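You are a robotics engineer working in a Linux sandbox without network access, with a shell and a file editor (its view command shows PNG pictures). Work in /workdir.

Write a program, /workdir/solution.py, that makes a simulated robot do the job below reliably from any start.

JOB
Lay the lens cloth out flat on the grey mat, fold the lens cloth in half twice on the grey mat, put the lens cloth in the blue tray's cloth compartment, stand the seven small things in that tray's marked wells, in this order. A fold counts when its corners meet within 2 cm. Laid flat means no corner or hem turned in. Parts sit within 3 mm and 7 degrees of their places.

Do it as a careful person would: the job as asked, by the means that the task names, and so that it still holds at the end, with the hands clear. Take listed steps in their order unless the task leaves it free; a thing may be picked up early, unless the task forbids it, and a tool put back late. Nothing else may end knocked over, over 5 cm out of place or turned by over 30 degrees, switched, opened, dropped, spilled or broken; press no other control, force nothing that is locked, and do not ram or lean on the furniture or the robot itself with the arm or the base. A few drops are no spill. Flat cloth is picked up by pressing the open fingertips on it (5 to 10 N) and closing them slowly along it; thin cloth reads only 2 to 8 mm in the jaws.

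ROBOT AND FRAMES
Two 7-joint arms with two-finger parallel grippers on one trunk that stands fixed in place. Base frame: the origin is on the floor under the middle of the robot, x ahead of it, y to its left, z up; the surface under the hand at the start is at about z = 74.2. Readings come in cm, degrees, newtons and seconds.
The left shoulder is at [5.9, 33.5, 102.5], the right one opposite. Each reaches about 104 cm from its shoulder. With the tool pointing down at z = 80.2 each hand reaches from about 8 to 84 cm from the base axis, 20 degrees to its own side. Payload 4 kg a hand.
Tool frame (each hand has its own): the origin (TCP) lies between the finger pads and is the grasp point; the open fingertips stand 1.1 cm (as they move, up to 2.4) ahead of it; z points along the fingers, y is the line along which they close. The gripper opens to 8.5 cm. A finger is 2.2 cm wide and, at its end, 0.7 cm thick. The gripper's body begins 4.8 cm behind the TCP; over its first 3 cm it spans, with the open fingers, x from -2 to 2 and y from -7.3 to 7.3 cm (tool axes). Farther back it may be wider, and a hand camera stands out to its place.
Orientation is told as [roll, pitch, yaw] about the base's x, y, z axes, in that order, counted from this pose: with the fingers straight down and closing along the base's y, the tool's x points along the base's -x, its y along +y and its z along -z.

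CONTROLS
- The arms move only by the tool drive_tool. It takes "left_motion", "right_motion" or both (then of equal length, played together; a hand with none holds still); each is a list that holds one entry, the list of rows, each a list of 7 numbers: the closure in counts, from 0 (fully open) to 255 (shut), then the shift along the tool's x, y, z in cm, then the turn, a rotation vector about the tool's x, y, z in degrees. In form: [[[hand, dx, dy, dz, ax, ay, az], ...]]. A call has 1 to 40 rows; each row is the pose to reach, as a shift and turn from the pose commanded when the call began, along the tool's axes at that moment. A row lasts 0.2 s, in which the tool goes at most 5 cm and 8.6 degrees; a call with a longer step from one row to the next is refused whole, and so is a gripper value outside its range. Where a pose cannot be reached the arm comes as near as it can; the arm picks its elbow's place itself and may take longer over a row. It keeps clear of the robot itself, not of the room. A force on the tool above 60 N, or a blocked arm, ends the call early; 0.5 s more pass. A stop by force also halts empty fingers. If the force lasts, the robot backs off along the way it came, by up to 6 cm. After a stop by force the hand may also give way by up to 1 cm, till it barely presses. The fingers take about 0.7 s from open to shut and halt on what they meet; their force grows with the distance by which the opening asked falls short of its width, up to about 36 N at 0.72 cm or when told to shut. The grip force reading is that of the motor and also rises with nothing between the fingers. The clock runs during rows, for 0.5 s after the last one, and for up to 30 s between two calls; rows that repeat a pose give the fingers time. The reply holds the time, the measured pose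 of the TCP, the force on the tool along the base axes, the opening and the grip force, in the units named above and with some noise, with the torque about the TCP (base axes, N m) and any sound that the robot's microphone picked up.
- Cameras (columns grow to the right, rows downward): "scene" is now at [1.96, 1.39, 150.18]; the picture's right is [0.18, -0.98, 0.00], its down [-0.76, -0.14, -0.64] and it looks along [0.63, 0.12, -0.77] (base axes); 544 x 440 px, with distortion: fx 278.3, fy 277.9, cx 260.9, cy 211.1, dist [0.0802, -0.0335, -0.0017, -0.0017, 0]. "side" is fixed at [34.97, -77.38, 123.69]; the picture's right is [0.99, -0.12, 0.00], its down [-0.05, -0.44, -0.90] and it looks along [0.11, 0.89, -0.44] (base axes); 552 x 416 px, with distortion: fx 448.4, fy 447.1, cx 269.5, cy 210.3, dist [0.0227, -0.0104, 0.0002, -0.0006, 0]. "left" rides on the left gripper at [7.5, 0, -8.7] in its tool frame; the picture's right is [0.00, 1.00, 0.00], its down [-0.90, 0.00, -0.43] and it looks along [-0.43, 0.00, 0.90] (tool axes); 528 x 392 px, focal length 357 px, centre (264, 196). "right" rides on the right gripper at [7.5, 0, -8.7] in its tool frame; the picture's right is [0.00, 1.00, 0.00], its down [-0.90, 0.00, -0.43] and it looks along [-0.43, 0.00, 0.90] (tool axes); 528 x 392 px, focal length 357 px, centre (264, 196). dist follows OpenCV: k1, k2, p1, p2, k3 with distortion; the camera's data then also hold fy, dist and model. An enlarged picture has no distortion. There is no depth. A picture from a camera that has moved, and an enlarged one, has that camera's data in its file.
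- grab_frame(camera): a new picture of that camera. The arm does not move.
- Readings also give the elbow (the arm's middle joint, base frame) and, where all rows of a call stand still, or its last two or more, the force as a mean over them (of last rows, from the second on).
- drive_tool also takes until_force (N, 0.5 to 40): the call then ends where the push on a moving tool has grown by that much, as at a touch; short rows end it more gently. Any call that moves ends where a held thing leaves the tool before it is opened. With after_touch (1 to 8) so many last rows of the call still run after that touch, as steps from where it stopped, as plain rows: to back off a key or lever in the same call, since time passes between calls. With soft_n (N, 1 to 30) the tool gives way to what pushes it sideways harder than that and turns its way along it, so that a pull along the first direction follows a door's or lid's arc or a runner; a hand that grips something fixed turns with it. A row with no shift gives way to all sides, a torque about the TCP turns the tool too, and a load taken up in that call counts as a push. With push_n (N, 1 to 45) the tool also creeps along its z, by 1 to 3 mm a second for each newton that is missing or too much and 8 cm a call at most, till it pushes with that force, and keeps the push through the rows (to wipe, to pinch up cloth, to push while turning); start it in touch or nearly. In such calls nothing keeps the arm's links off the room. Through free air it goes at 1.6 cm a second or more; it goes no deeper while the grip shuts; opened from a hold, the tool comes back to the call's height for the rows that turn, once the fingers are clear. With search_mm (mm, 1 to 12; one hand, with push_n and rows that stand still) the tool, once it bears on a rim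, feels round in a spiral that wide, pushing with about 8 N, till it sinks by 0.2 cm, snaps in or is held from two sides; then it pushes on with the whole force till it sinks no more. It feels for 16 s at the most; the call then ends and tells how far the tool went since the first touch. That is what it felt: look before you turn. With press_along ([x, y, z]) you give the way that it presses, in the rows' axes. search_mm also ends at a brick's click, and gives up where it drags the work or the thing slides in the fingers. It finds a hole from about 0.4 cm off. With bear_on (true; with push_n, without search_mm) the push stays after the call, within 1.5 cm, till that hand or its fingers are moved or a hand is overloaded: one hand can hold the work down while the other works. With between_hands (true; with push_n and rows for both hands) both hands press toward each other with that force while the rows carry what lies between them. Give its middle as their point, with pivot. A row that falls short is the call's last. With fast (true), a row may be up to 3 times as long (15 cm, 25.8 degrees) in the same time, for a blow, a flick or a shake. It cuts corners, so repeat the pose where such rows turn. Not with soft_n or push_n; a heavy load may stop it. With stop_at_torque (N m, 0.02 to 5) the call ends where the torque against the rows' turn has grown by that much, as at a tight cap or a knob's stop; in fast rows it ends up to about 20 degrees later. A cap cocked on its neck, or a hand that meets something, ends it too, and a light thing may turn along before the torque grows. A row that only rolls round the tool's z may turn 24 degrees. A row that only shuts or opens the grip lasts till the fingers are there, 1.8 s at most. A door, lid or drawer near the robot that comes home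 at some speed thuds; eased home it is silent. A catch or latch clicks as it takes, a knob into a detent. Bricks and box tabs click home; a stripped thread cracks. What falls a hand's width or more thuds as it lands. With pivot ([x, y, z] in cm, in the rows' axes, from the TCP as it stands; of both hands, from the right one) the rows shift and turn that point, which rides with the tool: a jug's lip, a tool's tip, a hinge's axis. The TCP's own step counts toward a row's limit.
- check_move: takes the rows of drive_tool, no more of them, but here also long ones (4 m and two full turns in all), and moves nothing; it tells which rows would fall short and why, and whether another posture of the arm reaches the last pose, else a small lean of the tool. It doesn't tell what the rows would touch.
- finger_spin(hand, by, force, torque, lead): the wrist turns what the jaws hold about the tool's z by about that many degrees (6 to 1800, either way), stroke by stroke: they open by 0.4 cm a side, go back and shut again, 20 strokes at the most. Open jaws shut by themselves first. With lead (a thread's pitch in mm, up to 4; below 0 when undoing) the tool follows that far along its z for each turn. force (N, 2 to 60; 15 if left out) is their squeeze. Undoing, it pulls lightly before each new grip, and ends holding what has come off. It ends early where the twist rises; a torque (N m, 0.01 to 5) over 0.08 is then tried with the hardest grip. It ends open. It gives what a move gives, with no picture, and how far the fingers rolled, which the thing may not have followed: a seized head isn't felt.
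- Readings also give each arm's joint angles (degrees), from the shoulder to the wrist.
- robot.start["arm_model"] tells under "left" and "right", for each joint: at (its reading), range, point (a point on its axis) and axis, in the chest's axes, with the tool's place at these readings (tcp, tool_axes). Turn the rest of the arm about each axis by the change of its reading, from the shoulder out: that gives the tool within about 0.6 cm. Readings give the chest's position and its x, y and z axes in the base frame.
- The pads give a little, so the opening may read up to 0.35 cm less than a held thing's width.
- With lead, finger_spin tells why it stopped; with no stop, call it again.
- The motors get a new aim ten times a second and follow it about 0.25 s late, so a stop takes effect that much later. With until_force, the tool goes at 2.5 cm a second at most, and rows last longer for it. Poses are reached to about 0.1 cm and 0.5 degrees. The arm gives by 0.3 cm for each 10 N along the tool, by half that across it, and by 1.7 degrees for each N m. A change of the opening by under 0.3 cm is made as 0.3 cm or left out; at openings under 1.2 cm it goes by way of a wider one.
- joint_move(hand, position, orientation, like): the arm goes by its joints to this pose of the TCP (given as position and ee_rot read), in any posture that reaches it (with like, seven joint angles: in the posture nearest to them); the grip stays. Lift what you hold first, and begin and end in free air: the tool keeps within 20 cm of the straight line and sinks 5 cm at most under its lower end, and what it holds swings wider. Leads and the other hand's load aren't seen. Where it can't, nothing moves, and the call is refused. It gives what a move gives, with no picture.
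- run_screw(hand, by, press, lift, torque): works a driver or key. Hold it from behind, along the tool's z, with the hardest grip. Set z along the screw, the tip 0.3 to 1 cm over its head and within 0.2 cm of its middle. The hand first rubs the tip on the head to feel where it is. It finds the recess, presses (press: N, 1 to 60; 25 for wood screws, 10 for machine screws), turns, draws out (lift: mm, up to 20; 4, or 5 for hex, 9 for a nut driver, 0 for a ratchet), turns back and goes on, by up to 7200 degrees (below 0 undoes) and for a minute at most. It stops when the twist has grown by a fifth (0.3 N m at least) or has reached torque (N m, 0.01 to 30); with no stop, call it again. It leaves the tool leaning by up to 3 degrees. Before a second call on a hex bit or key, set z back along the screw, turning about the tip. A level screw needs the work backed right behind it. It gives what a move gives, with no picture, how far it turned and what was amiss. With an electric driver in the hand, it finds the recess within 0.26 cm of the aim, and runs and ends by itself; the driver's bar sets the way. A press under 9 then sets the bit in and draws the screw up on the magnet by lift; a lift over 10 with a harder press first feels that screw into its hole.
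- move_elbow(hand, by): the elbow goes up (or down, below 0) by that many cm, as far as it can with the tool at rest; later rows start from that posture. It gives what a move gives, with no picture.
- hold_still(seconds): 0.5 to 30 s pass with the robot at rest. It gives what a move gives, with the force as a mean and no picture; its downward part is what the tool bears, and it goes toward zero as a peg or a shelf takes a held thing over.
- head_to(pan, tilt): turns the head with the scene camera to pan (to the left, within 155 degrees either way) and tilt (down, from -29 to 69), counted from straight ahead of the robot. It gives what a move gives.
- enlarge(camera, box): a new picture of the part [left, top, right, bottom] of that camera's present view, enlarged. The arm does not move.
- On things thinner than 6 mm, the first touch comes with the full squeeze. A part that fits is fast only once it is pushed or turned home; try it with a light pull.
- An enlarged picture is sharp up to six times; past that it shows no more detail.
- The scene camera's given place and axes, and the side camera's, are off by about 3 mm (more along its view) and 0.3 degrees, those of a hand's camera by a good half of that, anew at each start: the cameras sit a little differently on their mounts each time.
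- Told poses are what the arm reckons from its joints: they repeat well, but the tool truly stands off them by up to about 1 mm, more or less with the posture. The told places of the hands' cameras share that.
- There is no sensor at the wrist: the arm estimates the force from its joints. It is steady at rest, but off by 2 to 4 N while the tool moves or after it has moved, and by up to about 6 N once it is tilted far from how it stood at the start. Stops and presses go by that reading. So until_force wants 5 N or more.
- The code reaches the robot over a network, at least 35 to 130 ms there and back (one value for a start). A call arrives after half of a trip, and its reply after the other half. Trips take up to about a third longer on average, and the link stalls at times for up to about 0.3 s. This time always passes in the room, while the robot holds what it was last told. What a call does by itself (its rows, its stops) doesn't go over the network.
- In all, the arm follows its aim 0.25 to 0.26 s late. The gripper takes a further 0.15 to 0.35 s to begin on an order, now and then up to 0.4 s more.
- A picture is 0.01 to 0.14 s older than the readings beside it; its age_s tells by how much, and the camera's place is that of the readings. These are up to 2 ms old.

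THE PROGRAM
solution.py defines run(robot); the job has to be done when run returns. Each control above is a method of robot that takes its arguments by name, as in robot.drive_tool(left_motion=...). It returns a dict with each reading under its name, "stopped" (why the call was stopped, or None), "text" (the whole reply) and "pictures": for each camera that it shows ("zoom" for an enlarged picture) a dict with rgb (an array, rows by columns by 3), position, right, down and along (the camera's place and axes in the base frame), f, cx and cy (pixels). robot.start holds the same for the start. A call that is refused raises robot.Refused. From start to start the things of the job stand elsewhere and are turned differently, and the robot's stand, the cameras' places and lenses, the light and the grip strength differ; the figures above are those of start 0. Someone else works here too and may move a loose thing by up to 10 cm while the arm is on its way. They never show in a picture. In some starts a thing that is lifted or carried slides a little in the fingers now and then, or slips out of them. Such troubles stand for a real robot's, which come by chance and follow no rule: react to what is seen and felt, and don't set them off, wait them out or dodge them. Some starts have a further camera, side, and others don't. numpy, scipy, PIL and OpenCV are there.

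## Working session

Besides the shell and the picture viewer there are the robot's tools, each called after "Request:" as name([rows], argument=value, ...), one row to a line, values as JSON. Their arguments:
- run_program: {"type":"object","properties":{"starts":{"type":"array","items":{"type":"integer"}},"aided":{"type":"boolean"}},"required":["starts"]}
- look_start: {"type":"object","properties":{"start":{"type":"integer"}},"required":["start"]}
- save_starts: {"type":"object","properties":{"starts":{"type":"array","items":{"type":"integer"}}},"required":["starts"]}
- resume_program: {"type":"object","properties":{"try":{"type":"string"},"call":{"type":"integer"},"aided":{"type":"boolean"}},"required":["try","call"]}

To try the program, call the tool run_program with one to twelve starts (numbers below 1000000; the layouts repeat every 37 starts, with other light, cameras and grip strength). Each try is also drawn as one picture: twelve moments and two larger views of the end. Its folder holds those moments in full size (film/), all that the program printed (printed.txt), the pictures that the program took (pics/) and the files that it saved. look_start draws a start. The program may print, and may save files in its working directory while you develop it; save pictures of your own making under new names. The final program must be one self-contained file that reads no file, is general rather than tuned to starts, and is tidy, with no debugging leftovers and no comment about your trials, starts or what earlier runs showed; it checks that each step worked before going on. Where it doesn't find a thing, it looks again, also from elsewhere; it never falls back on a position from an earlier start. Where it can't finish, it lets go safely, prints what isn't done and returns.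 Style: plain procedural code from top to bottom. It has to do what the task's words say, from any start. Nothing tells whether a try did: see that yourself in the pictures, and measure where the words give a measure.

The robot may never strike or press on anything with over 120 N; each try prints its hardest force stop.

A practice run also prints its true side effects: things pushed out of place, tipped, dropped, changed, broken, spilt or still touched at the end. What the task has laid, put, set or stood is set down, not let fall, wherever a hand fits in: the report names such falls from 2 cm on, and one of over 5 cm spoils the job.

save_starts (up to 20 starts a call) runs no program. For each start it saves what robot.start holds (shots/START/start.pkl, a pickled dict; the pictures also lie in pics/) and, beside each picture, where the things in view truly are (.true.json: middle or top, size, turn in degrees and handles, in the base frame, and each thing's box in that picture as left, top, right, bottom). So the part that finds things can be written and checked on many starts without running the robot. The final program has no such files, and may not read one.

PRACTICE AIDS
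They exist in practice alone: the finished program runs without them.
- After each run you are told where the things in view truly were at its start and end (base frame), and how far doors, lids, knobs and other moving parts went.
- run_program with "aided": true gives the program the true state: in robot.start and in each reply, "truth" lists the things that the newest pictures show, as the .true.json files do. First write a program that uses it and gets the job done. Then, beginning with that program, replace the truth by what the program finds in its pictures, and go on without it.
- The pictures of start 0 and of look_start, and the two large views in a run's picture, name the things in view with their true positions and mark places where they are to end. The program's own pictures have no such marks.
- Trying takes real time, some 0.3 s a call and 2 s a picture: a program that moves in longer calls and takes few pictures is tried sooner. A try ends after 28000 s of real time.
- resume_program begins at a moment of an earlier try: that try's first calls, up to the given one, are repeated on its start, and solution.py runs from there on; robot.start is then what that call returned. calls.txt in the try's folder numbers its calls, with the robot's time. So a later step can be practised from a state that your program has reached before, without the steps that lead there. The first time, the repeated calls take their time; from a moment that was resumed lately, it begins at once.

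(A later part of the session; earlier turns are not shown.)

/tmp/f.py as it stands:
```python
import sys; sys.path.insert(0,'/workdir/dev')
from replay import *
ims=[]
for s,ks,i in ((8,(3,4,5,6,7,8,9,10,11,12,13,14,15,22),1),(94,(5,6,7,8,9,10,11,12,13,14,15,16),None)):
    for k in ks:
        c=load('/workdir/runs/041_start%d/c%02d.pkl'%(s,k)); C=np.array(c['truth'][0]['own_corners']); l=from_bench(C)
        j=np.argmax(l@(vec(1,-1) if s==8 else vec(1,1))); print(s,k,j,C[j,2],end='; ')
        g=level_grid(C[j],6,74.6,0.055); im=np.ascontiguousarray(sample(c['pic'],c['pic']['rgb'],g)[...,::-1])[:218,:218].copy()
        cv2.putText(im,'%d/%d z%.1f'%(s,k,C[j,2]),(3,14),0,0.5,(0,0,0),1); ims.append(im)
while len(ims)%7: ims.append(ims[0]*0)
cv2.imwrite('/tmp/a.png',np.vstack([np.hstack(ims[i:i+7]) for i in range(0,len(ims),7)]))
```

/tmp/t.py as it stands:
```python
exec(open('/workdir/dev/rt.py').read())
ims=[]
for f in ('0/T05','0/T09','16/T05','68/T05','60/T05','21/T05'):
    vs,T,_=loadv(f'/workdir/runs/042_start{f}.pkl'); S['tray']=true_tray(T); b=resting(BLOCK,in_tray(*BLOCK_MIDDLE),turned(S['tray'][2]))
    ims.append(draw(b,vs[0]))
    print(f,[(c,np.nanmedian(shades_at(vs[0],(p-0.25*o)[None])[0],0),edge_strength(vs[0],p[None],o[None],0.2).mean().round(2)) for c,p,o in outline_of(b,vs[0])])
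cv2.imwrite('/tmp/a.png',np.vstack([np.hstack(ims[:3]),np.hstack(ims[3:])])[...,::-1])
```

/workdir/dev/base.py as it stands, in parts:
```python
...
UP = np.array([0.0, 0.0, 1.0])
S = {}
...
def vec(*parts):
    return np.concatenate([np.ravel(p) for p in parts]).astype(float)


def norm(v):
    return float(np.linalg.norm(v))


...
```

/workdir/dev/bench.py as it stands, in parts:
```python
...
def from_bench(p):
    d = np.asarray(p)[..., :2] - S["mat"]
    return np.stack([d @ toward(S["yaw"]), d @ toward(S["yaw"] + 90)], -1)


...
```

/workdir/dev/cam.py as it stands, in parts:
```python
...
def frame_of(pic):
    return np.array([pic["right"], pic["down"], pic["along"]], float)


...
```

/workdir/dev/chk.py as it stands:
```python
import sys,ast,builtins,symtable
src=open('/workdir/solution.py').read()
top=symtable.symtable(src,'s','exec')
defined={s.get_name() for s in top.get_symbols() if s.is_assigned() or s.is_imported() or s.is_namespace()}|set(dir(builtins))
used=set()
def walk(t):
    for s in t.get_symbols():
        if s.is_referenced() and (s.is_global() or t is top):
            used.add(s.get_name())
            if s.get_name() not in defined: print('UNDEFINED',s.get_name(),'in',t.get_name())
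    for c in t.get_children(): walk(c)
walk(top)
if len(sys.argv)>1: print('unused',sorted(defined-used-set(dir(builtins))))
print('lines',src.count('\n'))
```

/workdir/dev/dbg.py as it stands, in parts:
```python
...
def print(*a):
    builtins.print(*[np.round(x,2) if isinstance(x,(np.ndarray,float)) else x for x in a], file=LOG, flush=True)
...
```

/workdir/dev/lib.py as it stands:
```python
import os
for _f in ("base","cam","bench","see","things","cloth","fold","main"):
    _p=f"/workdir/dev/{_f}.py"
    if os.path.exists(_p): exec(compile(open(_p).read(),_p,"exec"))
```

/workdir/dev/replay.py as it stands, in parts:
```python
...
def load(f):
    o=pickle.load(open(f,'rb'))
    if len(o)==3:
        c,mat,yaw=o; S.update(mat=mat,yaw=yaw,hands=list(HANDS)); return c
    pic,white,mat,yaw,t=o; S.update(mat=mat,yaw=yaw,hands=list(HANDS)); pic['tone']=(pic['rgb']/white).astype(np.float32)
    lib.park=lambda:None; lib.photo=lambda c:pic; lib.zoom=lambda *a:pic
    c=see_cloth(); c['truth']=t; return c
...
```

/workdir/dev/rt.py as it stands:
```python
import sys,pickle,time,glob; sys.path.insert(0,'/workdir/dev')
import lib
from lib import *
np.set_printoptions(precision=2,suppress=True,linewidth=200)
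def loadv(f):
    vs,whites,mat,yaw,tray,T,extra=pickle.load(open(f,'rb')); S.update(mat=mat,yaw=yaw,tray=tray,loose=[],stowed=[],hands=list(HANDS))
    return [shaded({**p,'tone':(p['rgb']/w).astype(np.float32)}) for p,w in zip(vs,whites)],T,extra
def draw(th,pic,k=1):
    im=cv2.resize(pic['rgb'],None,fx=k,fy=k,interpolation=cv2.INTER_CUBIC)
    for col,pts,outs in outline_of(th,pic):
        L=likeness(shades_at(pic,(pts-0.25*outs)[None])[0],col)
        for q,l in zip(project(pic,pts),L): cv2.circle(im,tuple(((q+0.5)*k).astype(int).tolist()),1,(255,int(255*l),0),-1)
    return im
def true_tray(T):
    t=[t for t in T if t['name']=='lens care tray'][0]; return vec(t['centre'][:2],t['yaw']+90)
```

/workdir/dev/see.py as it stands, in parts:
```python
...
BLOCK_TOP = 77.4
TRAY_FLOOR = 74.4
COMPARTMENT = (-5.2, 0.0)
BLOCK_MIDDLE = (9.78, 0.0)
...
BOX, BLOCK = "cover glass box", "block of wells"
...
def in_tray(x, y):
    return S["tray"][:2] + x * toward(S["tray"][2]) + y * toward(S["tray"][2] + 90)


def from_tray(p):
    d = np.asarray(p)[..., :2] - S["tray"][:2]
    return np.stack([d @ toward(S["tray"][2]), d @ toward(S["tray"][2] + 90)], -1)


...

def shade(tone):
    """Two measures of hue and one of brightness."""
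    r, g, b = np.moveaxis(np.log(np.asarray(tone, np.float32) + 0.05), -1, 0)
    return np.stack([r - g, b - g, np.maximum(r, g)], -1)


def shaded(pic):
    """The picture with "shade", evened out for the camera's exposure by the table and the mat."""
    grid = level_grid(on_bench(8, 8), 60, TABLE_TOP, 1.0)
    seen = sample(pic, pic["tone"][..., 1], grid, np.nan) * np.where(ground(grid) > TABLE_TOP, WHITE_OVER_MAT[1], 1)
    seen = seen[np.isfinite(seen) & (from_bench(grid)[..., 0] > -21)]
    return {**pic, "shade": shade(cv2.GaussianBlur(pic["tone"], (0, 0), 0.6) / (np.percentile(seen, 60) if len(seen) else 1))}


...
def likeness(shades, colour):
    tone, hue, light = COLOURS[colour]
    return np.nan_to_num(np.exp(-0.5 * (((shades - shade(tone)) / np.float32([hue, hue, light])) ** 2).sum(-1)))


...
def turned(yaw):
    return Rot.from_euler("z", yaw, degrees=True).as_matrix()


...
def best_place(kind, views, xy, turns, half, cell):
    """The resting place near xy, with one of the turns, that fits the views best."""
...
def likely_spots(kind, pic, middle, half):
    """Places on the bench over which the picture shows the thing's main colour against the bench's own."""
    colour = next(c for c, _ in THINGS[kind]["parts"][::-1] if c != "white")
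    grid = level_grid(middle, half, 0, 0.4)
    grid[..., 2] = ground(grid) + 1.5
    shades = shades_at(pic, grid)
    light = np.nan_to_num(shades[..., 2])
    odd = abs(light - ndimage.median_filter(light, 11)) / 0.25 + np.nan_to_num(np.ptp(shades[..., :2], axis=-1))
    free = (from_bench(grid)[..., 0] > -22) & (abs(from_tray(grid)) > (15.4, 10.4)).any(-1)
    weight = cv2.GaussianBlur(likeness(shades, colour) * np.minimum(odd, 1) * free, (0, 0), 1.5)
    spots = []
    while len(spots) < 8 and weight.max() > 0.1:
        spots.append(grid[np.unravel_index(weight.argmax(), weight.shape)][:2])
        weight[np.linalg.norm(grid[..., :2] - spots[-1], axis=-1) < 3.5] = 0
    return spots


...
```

View /tmp/a.png

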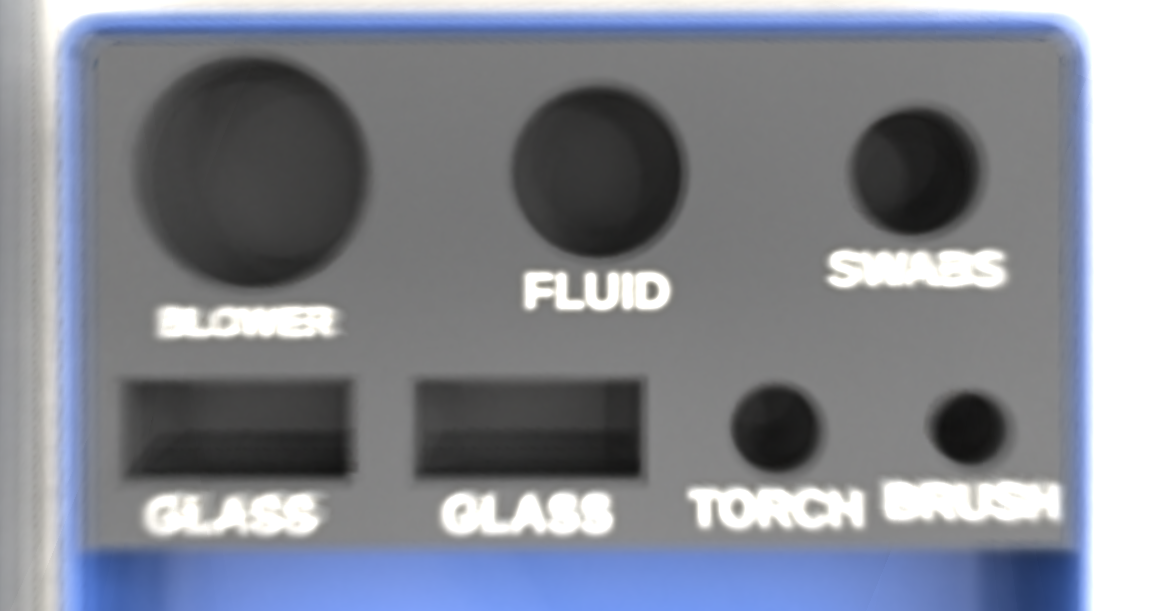

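```bash
cd /workdir; sed -i "s/ims.append(draw(b,vs\[0\]))/ims.append(cv2.resize(draw(b,vs[0]),(528,392)))/" /tmp/t.py; python3 /tmp/t.py >/dev/null && echo ok
```

```text
ok
```

View /tmp/a.png

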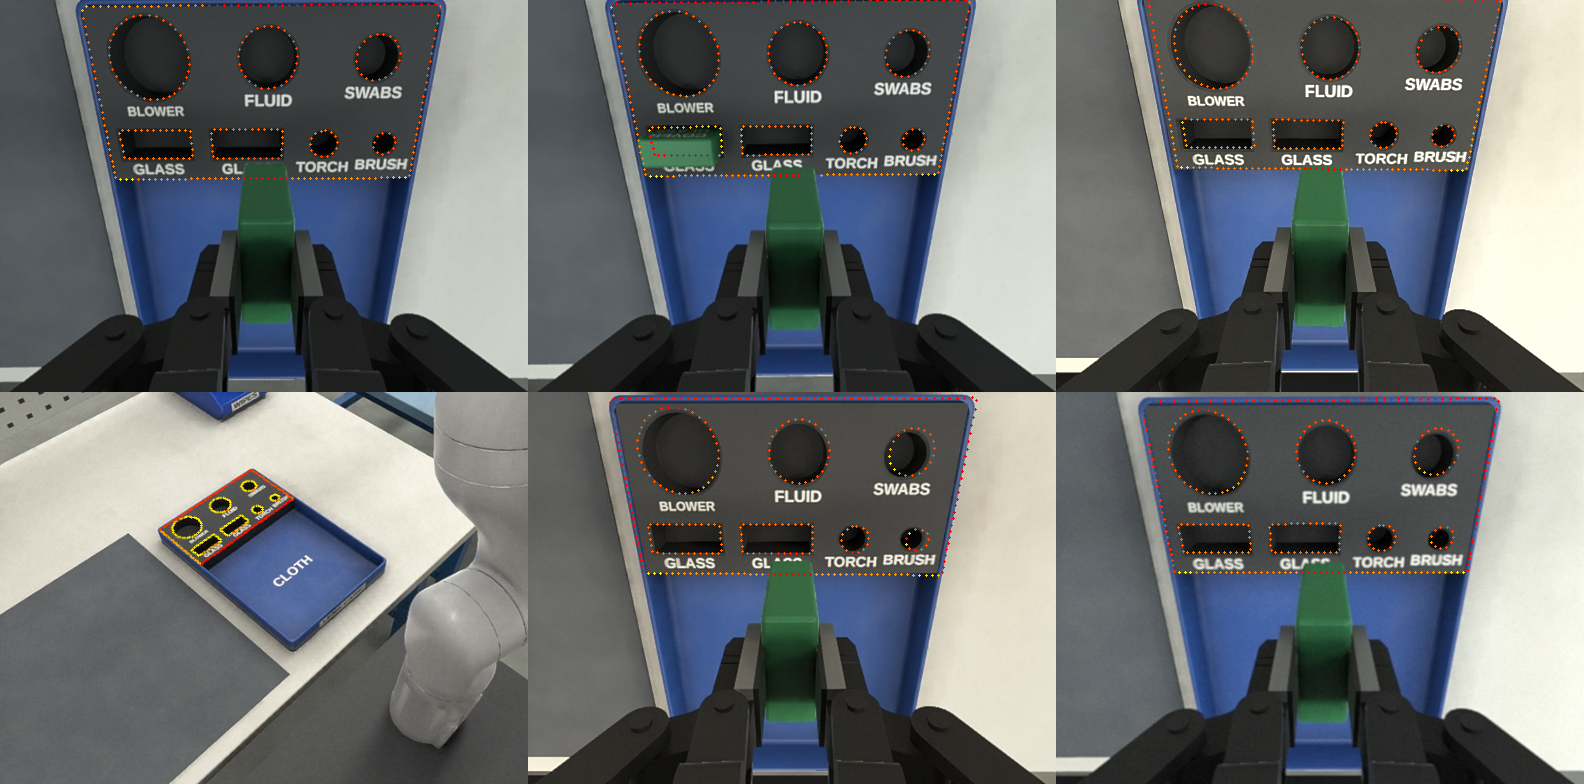

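```bash
cd /workdir; python3 - <<'E'
s=open('dev/see.py').read()
s=s.replace('''    seen = seen[np.isfinite(seen) & (from_bench(grid)[..., 0] > -21)]''','''    seen = seen[np.isfinite(seen) & is_open_bench(grid, 3)]''')
s=s.replace('''    free = (from_bench(grid)[..., 0] > -22) & (abs(from_tray(grid)) > (15.4, 10.4)).any(-1)
    weight = cv2.GaussianBlur(likeness(shades, colour) * np.minimum(odd, 1) * free, (0, 0), 1.5)''','''    weight = cv2.GaussianBlur(likeness(shades, colour) * np.minimum(odd, 1) * is_open_bench(grid, 0), (0, 0), 1.5)''')
s=s.replace('''def shade(tone):''','''def is_open_bench(p, margin):
    """Whether places lie behind the table's front edge and that far from the tray."""
    off_tray = (abs(from_tray(p)) > TRAY_HALF + margin).any(-1) if "tray" in S else True
    return off_tray & (from_bench(p)[..., 0] > -22)


def shade(tone):''').replace("COMPARTMENT = (-5.2, 0.0)","TRAY_HALF = np.array([15.4, 10.4])\nCOMPARTMENT = (-5.2, 0.0)").replace("TRAY_FLOOR = 74.4","TRAY_FLOOR = 74.4\nWELL_FLOOR = 74.8")
open('dev/see.py','w').write(s)
E
ls runs/042_start16/pics | head -20; cat > /tmp/t.py <<'E'
exec(open('/workdir/dev/rt.py').read())
import json
for d in sorted(glob.glob('/workdir/runs/042_start*')):
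    raw=[json.load(open(f)) for f in sorted(glob.glob(d+'/pics/*right.json'))]
    for f in sorted(glob.glob(d+'/T*.pkl')):
        vs,T,_=loadv(f); p=vs[0]
        if p['position'][2]>120: continue
        r=min(raw,key=lambda r:norm(vec(r['position'])-p['position'])+5*norm(vec(r['along'])-p['along'])); F=frame_of(r)
        mount=vec(F@(p['position']-r['position']),Rot.from_matrix((frame_of(p)@F.T).T).as_rotvec(degrees=True))
        tr=true_tray(T); res=[]
        for dz in np.arange(-0.8,0.81,0.1):
            S['tray']=tr; q={**p,'position':p['position']+dz*UP}
            b=best_place(BLOCK,[q],in_tray(*BLOCK_MIDDLE),[turned(tr[2]+a) for a in (-.4,0,.4)],0.5,0.07); res.append((b['score'],dz,b['xy']-in_tray(*BLOCK_MIDDLE)))
        sc,dz,e=max(res,key=lambda r:r[0]); print(d[-3:],'mount',mount,'f',p['f'],'best dz %.1f'%dz,'sc %.2f'%sc,e); break
E
python3 /tmp/t.py
```

```text
000_left.json
000_left.png
000_right.json
000_right.png
000_scene.json
000_scene.png
000_side.json
000_side.png
001_scene.json
001_scene.png
006_scene.json
006_scene.png
008_scene.json
008_scene.png
009_zoom.json
009_zoom.png
013_left.json
013_left.png
015_left.json
015_left.png
rt0 mount [ 0.06 -0.11  0.28 -0.04 -0.32  0.18] f 356.7 best dz 0.1 sc 0.53 [-0.06 -0.  ]
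t13 mount [-0.15 -0.07  0.38 -0.5  -0.01  0.09] f 356.7 best dz 0.2 sc 0.54 [-0.07 -0.01]
t16 mount [-0.01  0.09 -0.15 -0.08 -0.13 -0.14] f 356.7 best dz -0.2 sc 0.37 [0.01 0.08]
t21 mount [ 0.24 -0.2   0.29 -0.05 -0.74  0.12] f 356.7 best dz 0.4 sc 0.51 [-0.22  0.04]
t35 mount [0.04 0.05 0.06 0.08 0.01 0.2 ] f 356.7 best dz -0.2 sc 0.39 [-0.05  0.05]
t44 mount [-0.09  0.06 -0.01 -0.03 -0.08 -0.07] f 356.7 best dz -0.1 sc 0.37 [ 0.01 -0.08]
t47 mount [ 0.14 -0.09  0.05 -0.15  0.29 -0.56] f 356.7 best dz -0.0 sc 0.46 [-0.07  0.03]
t52 mount [ 0.06 -0.2   0.36 -0.29 -0.28 -0.21] f 356.7 best dz 0.2 sc 0.56 [-0.06  0.06]
rt6 mount [ 0.15 -0.34  0.56 -0.76 -0.2  -0.02] f 356.7 best dz 0.7 sc 0.55 [-0.18  0.  ]
t60 mount [ 0.37 -0.47  0.59 -0.24 -0.75 -0.28] f 356.7 best dz 0.7 sc 0.55 [-0.21  0.1 ]
t68 mount [-0.01 -0.06  0.76 -0.25 -0.02  0.04] f 356.7 best dz 0.2 sc 0.36 [-0.06  0.01]
t71 mount [-0.06 -0.08  0.06 -0.42 -0.23 -0.34] f 356.7 best dz 0.2 sc 0.53 [-0.06  0.06]
```

```bash
cd /workdir; ls; ls dev; wc -l dev/*.py; cat dev/mk.sh
```

```text
dev
pics
runs
shots
solution.py
start0
summ.py
base.py
bench.py
cam.py
chk.py
cloth.py
dbg.py
dcloth.py
dthings.py
e1.py
e10.py
e11.py
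e12.py
e13.py
e14.py
e15.py
e16.py
e17.py
e18.py
e19.py
e2.py
e20.py
e21.py
e22.py
e23.py
e24.py
e25.py
e26.py
e27.py
e28.py
e29.py
e3.py
e30.py
e4.py
e5.py
e6.py
e7.py
e8.py
e9.py
ecommon.py
fold.py
fold_old.py
lib.py
log.sh
mk.sh
replay.py
rs.py
rt.py
s1.py
s2.py
s3.py
s4.py
s5.py
s6.py
see.py
sheet.py
ss.py
t_col.py
t_see.py
t_see2.py
t_see3.py
t_well.py
t_well2.py
things.py
tobs.py
truths.py
vs.py
   240 dev/base.py
   156 dev/bench.py
    85 dev/cam.py
    14 dev/chk.py
   338 dev/cloth.py
    44 dev/dbg.py
    29 dev/dcloth.py
    30 dev/dthings.py
    21 dev/e1.py
    19 dev/e10.py
    27 dev/e11.py
    27 dev/e12.py
    21 dev/e13.py
    23 dev/e14.py
    15 dev/e15.py
    27 dev/e16.py
    20 dev/e17.py
    19 dev/e18.py
    17 dev/e19.py
    28 dev/e2.py
    13 dev/e20.py
    24 dev/e21.py
    26 dev/e22.py
    39 dev/e23.py
    21 dev/e24.py
    20 dev/e25.py
    22 dev/e26.py
    16 dev/e27.py
    22 dev/e28.py
    26 dev/e29.py
    49 dev/e3.py
    12 dev/e30.py
    84 dev/e4.py
    25 dev/e5.py
    41 dev/e6.py
    39 dev/e7.py
    42 dev/e8.py
    32 dev/e9.py
    24 dev/ecommon.py
   122 dev/fold.py
   137 dev/fold_old.py
     4 dev/lib.py
    11 dev/replay.py
    17 dev/rs.py
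    15 dev/rt.py
    21 dev/s1.py
    11 dev/s2.py
     9 dev/s3.py
    40 dev/s4.py
    64 dev/s5.py
     8 dev/s6.py
   284 dev/see.py
    20 dev/sheet.py
     6 dev/ss.py
    23 dev/t_col.py
    25 dev/t_see.py
    13 dev/t_see2.py
    20 dev/t_see3.py
    13 dev/t_well.py
    26 dev/t_well2.py
   203 dev/things.py
     8 dev/tobs.py
     9 dev/truths.py
    11 dev/vs.py
  2897 total
cd /workdir; F=""; for f in "$@"; do F="$F dev/$f.py"; done; cat dev/base.py dev/cam.py dev/bench.py $F > solution.py; python3 dev/chk.py
```

```bash
cd /workdir; cat dev/base.py dev/cam.py
```

```text
import itertools
import math
import re

import cv2
import numpy as np
from scipy import ndimage, optimize
from scipy.spatial.transform import Rotation as Rot

HANDS = ("left", "right")
CAMERAS = ("left", "right", "scene")
OTHER = {"left": "right", "right": "left"}
SIDE = {"left": 1, "right": -1}
SHOULDER = {"left": np.array([6.0, 33.0, 102.5]), "right": np.array([6.0, -33.0, 102.5])}
UPPER_ARM, FOREARM, WRIST_TO_TCP = 42.08, 31.43, 30.95
ARM_SPAN = (25.0, 71.0)
WRIST_SWING = 160.0
FULL_OPENING = 8.53
TABLE_TOP = 74.0
MAT_TOP = 74.2
MAT_HALF = 19.0
WHITE_OVER_MAT = np.array([2.22, 2.14, 1.99])
CLOTH_SIDE = 30.0
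CELL = 0.2
PINCH_OPENING = 5.5
UP = np.array([0.0, 0.0, 1.0])
S = {}


# ---------------------------------------------------------------- geometry

def vec(*parts):
    return np.concatenate([np.ravel(p) for p in parts]).astype(float)


def norm(v):
    return float(np.linalg.norm(v))


def unit(v):
    return np.asarray(v, float) / (norm(v) + 1e-12)


def heading(v):
    return math.degrees(math.atan2(v[1], v[0]))


def toward(degrees):
    return vec(math.cos(math.radians(degrees)), math.sin(math.radians(degrees)))


def left_of(v):
    return vec(-v[1], v[0])


def wrap(degrees, period=360.0):
    return (degrees + period / 2) % period - period / 2


def tool_axes(yaw, lean=(0.0, 0.0)):
    """Tool axes for a yaw and a lean (a level vector in degrees: where the fingers point)."""
    tilt = Rot.from_rotvec([lean[1], -lean[0], 0.0], degrees=True)
    return (tilt * Rot.from_euler("z", yaw, degrees=True)).as_matrix() @ np.diag([-1.0, 1.0, -1.0])


def angle_between(a, b):
    return math.degrees(math.acos(np.clip((np.trace(a.T @ b) - 1) / 2, -1, 1)))


# ---------------------------------------------------------------- arms

def note(reply):
    S["now"] = reply
    return reply


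def pos(hand):
    return vec(S["now"][hand + "_position"])


def axes(hand):
    return Rot.from_euler("xyz", S["now"][hand + "_ee_rot"], degrees=True).as_matrix() @ tool_axes(0)


def width(hand):
    return S["now"][hand + "_grip_width"]


def bearing(hand, p):
    return heading(p[:2] - SHOULDER[hand][:2])


def attitude(hand):
    """Present yaw (unwound as the wrist joint stands) and lean."""
    R = axes(hand)
    lean = unit(R[:2, 2]) * math.degrees(math.acos(np.clip(-R[2, 2], -1, 1)))
    yaw = heading(-(tool_axes(0) @ tool_axes(0, lean).T @ R)[:, 0])
    wrist = S["now"][hand + "_joint angles"][6]
    expected = bearing(hand, pos(hand)) - 180 + (wrist if hand == "right" else -wrist)
    return expected + wrap(yaw - expected), lean


def wrist_yaw(hand, p, yaw):
    """The same yaw, unwound into the wrist's range at p."""
    middle = bearing(hand, p) - 180
    return middle + wrap(yaw - middle)


def swing(hand, p, yaw):
    """How far the wrist is turned from the middle of its range."""
    return yaw - bearing(hand, p) + 180


def wrist_place(p, lean):
    a = math.radians(norm(lean))
    return p - WRIST_TO_TCP * vec(math.sin(a) * unit(lean), -math.cos(a))


def arm_points(hand, p, lean):
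    """Points along the forearm and the hand, with the elbow up."""
    wrist = wrist_place(p, lean_to_reach(hand, p, lean))
    out, span = unit(wrist - SHOULDER[hand]), norm(wrist - SHOULDER[hand])
    along = (UPPER_ARM ** 2 - FOREARM ** 2 + span ** 2) / (2 * span)
    elbow = SHOULDER[hand] + along * out + math.sqrt(max(UPPER_ARM ** 2 - along ** 2, 0)) * unit(UP - out[2] * out)
    return np.r_[np.linspace(elbow, wrist, 8), np.linspace(wrist, 0.75 * p + 0.25 * wrist, 8)]


def arms_apart(plans):
    """The least distance between the two arms' middle lines at their planned places on the bench."""
    a, b = (arm_points(h, vec(plans[h]["xy"], 76.5), plans[h]["lean"]) for h in HANDS)
    return np.linalg.norm(a[:, None] - b, axis=-1).min()


def overreach(hand, p, lean):
    """By how much the wrist would be too far from the shoulder (above 0) or too near it (below 0)."""
    span = norm(wrist_place(p, lean) - SHOULDER[hand])
    return span - np.clip(span, *ARM_SPAN)


def lean_to_reach(hand, p, lean=(0.0, 0.0)):
    """The lean, with as much more of it to or from the shoulder as the arm needs to get to p."""
    lean = vec(lean)
    sign = np.sign(overreach(hand, p, lean))
    if not sign:
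        return lean
    out, least, most = sign * toward(bearing(hand, p)), 0.0, max(80 - norm(lean), 1.0)
    for _ in range(11):
        more = (least + most) / 2
        least, most = (more, most) if sign * overreach(hand, p, lean + more * out) > 0 else (least, more)
    return lean + most * out


def counts(opening):
    return float(np.clip(255 * (1 - opening / FULL_OPENING), 0, 255))


def play(paths, **options):
    """Plays rows given per hand as (position, axes, opening) in the base frame."""
    first, total = 0, len(next(iter(paths.values())))
    while first < total:
        gap = max(max(norm(path[first][0] - pos(h)) / 4.7, angle_between(path[first][1], axes(h)) / 8.2)
                  for h, path in paths.items())
        lead = min(int(gap), 20)
        motions = {}
        for hand, path in paths.items():
            p0, R0 = pos(hand), axes(hand)
            rows = [vec(counts(g), R0.T @ (p - p0), Rot.from_matrix(R0.T @ R).as_rotvec(degrees=True))
                    for p, R, g in path[first:first + 40 - lead]]
            rows = [vec(rows[0][0], rows[0][1:] * (k + 1) / (lead + 1)) for k in range(lead)] + rows
            motions[hand + "_motion"] = [[row.tolist() for row in rows]]
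            S["opening"][hand] = FULL_OPENING * (1 - rows[-1][0] / 255)
        stopped = note(S["robot"].drive_tool(**motions, **options))["stopped"] or ""
        if stopped and "left the tool" not in stopped:
            return stopped
        row = re.search(r"row (\d+)", stopped)
        first += max(int(row.group(1)) - lead, 1) if row else 40 - lead
    return None


def move(routes, step=4.5, turn=7.8, rest=0, **options):
    """Moves hands together through waypoints: dicts with any of p, yaw, lean, opening, step."""
    at = {h: dict(zip(("yaw", "lean"), attitude(h)), p=pos(h), opening=S["opening"][h]) for h in routes}
    paths = {h: [] for h in routes}

    def between(h, a, b, t):
        p = a["p"] + t * (b["p"] - a["p"])
        lean = lean_to_reach(h, p, a["lean"] + t * (b["lean"] - a["lean"]))
        return p, tool_axes(a["yaw"] + t * (b["yaw"] - a["yaw"]), lean), b["opening"]

    for ways in zip(*routes.values()):
        to = {h: {**at[h], "step": step, **way} for h, way in zip(routes, ways)}
        ts = np.linspace(0, 1, 41)
        effort = np.zeros(40)
        for h in routes:
            to[h]["p"], to[h]["lean"] = vec(to[h]["p"]), vec(to[h]["lean"])
            poses = [between(h, at[h], to[h], t) for t in ts]
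            effort = np.maximum(effort, [max(norm(b[0] - a[0]) / to[h]["step"], angle_between(a[1], b[1]) / turn, 1e-6)
                                         for a, b in zip(poses, poses[1:])])
        done = vec(0, np.cumsum(effort))
        for t in np.interp(np.linspace(0, done[-1], math.ceil(done[-1]) + 1)[1:], done, ts):
            for h in routes:
                paths[h].append(between(h, at[h], to[h], t))
        at = to
    return play({h: path + [path[-1]] * rest for h, path in paths.items()}, **options)


def go(hand, *ways, **options):
    return move({hand: ways}, **options)


def begin(robot):
    S.update(robot=robot, now=robot.start, opening={h: FULL_OPENING for h in HANDS},
             mount={camera: np.zeros(6) for camera in CAMERAS}, white={camera: 200.0 for camera in CAMERAS},
             loose=[], stowed=[])


def settle_posture(hand, p, yaw):
    """Goes by the joints to an upright, elbow-up posture."""
    side = 1 if hand == "right" else -1
    b = bearing(hand, p)
    like = [side * b, 20, 0, 85, 0, 75, side * wrap(yaw - b + 180)]
    note(S["robot"].joint_move(hand=hand, position=p.tolist(), orientation=[0, 0, wrap(yaw)], like=like))


def tip_ahead(opening):
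    """How far the fingertips stand ahead of the TCP."""
    return 2.4 - 5.7 * (0.9945 - math.sqrt(1 - (opening / 11.4 - 0.1045) ** 2))


def gripper_gap(p, R, opening, balls):
    """The least gap between the gripper at a pose and balls given as rows of x, y, z, radius."""
    if not len(balls):
        return 99.0
    half = opening / 2
    boxes = np.array([[-1.1, 1.1, half + 0.8, -2.0, 2.4], [-1.9, 1.9, min(half + 3.2, 7.3), -4.8, -1.5],
                      [-2.0, 2.0, 7.3, -7.8, -4.8], [-4.5, 4.5, 4.5, -35.0, -7.8], [0.0, 9.2, 2.5, -11.0, -7.0]])
    x, y, z = ((balls[:, :3] - p) @ R).T[:, :, None]
    outside = np.maximum([np.maximum(boxes[:, 0] - x, x - boxes[:, 1]), abs(y) - boxes[:, 2],
                          np.maximum(boxes[:, 3] - z, z - boxes[:, 4])], 0)
    return float((np.linalg.norm(outside, axis=0) - balls[:, 3:]).min())


# ---------------------------------------------------------------- cameras

def lens(pic):
    K = np.array([[pic["f"], 0, pic["cx"]], [0, pic.get("fy", pic["f"]), pic["cy"]], [0, 0, 1.0]])
    return K, np.asarray(pic.get("dist", np.zeros(5)), float)


def frame_of(pic):
    return np.array([pic["right"], pic["down"], pic["along"]], float)


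def project(pic, points):
    """Pixel places (column, row) of points in the base frame."""
    q = (np.asarray(points, float) - pic["position"]) @ frame_of(pic).T
    depth = np.maximum(q[..., 2], 1e-3)
    x, y = q[..., 0] / depth, q[..., 1] / depth
    K, (k1, k2, p1, p2, k3) = lens(pic)
    r2 = np.minimum(x * x + y * y, 2.0)
    radial = 1 + r2 * (k1 + r2 * (k2 + r2 * k3))
    x, y = x * radial + 2 * p1 * x * y + p2 * (r2 + 2 * x * x), y * radial + p1 * (r2 + 2 * y * y) + 2 * p2 * x * y
    return np.stack([K[0, 0] * x + K[0, 2] - 0.5, K[1, 1] * y + K[1, 2] - 0.5], -1)


def rays(pic, pixels):
    pixels = np.asarray(pixels, float)
    flat = cv2.undistortPoints(pixels.reshape(-1, 1, 2) + 0.5, *lens(pic)).reshape(-1, 2)
    d = np.c_[flat, np.ones(len(flat))] @ frame_of(pic)
    return (d / np.linalg.norm(d, axis=1, keepdims=True)).reshape(pixels.shape[:-1] + (3,))


def on_level(pic, pixels, z):
    """Where the pixels' rays meet the height z."""
    d = rays(pic, pixels)
    return (pic["position"] + d * (z - pic["position"][2]) / np.minimum(d[..., 2:], -1e-3))[..., :2]


def level_grid(centre, half, z, cell):
    """Points of a level square, laid out as seen from above with x up and y to the left."""
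    steps = np.arange(half, -half - cell / 2, -cell)
    x, y = np.meshgrid(centre[0] + steps, centre[1] + steps, indexing="ij")
    return np.stack([x, y, np.full_like(x, z)], -1)


def sample(pic, image, points, outside=0):
    uv = project(pic, points).astype(np.float32)
    return cv2.remap(image, uv[..., 0], uv[..., 1], cv2.INTER_LINEAR, borderValue=outside)


def remounted(pic, mount):
    """The picture with its camera shifted (cm) and turned (degrees) along the camera's own axes."""
    frame = frame_of(pic)
    right, down, along = Rot.from_rotvec(mount[3:], degrees=True).as_matrix().T @ frame
    return {**pic, "position": pic["position"] + mount[:3] @ frame, "right": right, "down": down, "along": along}


def corrected(pic, camera):
    """The picture with its camera's true place and with "tone": its colours as shares of the table's white."""
    return {**remounted(pic, S["mount"][camera]), "tone": (pic["rgb"] / S["white"][camera]).astype(np.float32)}


def photo(camera):
    return corrected(S["robot"].grab_frame(camera=camera)["pictures"][camera], camera)


def zoom(camera, pic, points):
    """An enlarged picture that holds the given points; pic is the camera's present whole view."""
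    size = vec(pic["rgb"].shape[1::-1])
    uv = project(pic, np.reshape(points, (-1, 3)))
    half = min(max(np.ptp(uv, axis=0) / size), 1.0) * size / 2
    middle = np.clip((uv.min(0) + uv.max(0)) / 2, half, size - half)
    reply = S["robot"].enlarge(camera=camera, box=vec(middle - half, middle + half).tolist())
    return corrected(reply["pictures"]["zoom"], camera)


def pinkness(pic):
    r, g, b = np.moveaxis(cv2.GaussianBlur(pic["tone"], (0, 0), 0.8), -1, 0)
    return np.minimum((r - g) / 0.34, (b - g) / 0.11) / (r + 0.05)


def largest(mask):
    """The largest connected part of a mask, without its specks."""
    labels, count = ndimage.label(ndimage.binary_opening(mask, np.ones((2, 2))))
    return labels == 1 + np.argmax(np.bincount(labels.ravel(), minlength=2)[1:])
```

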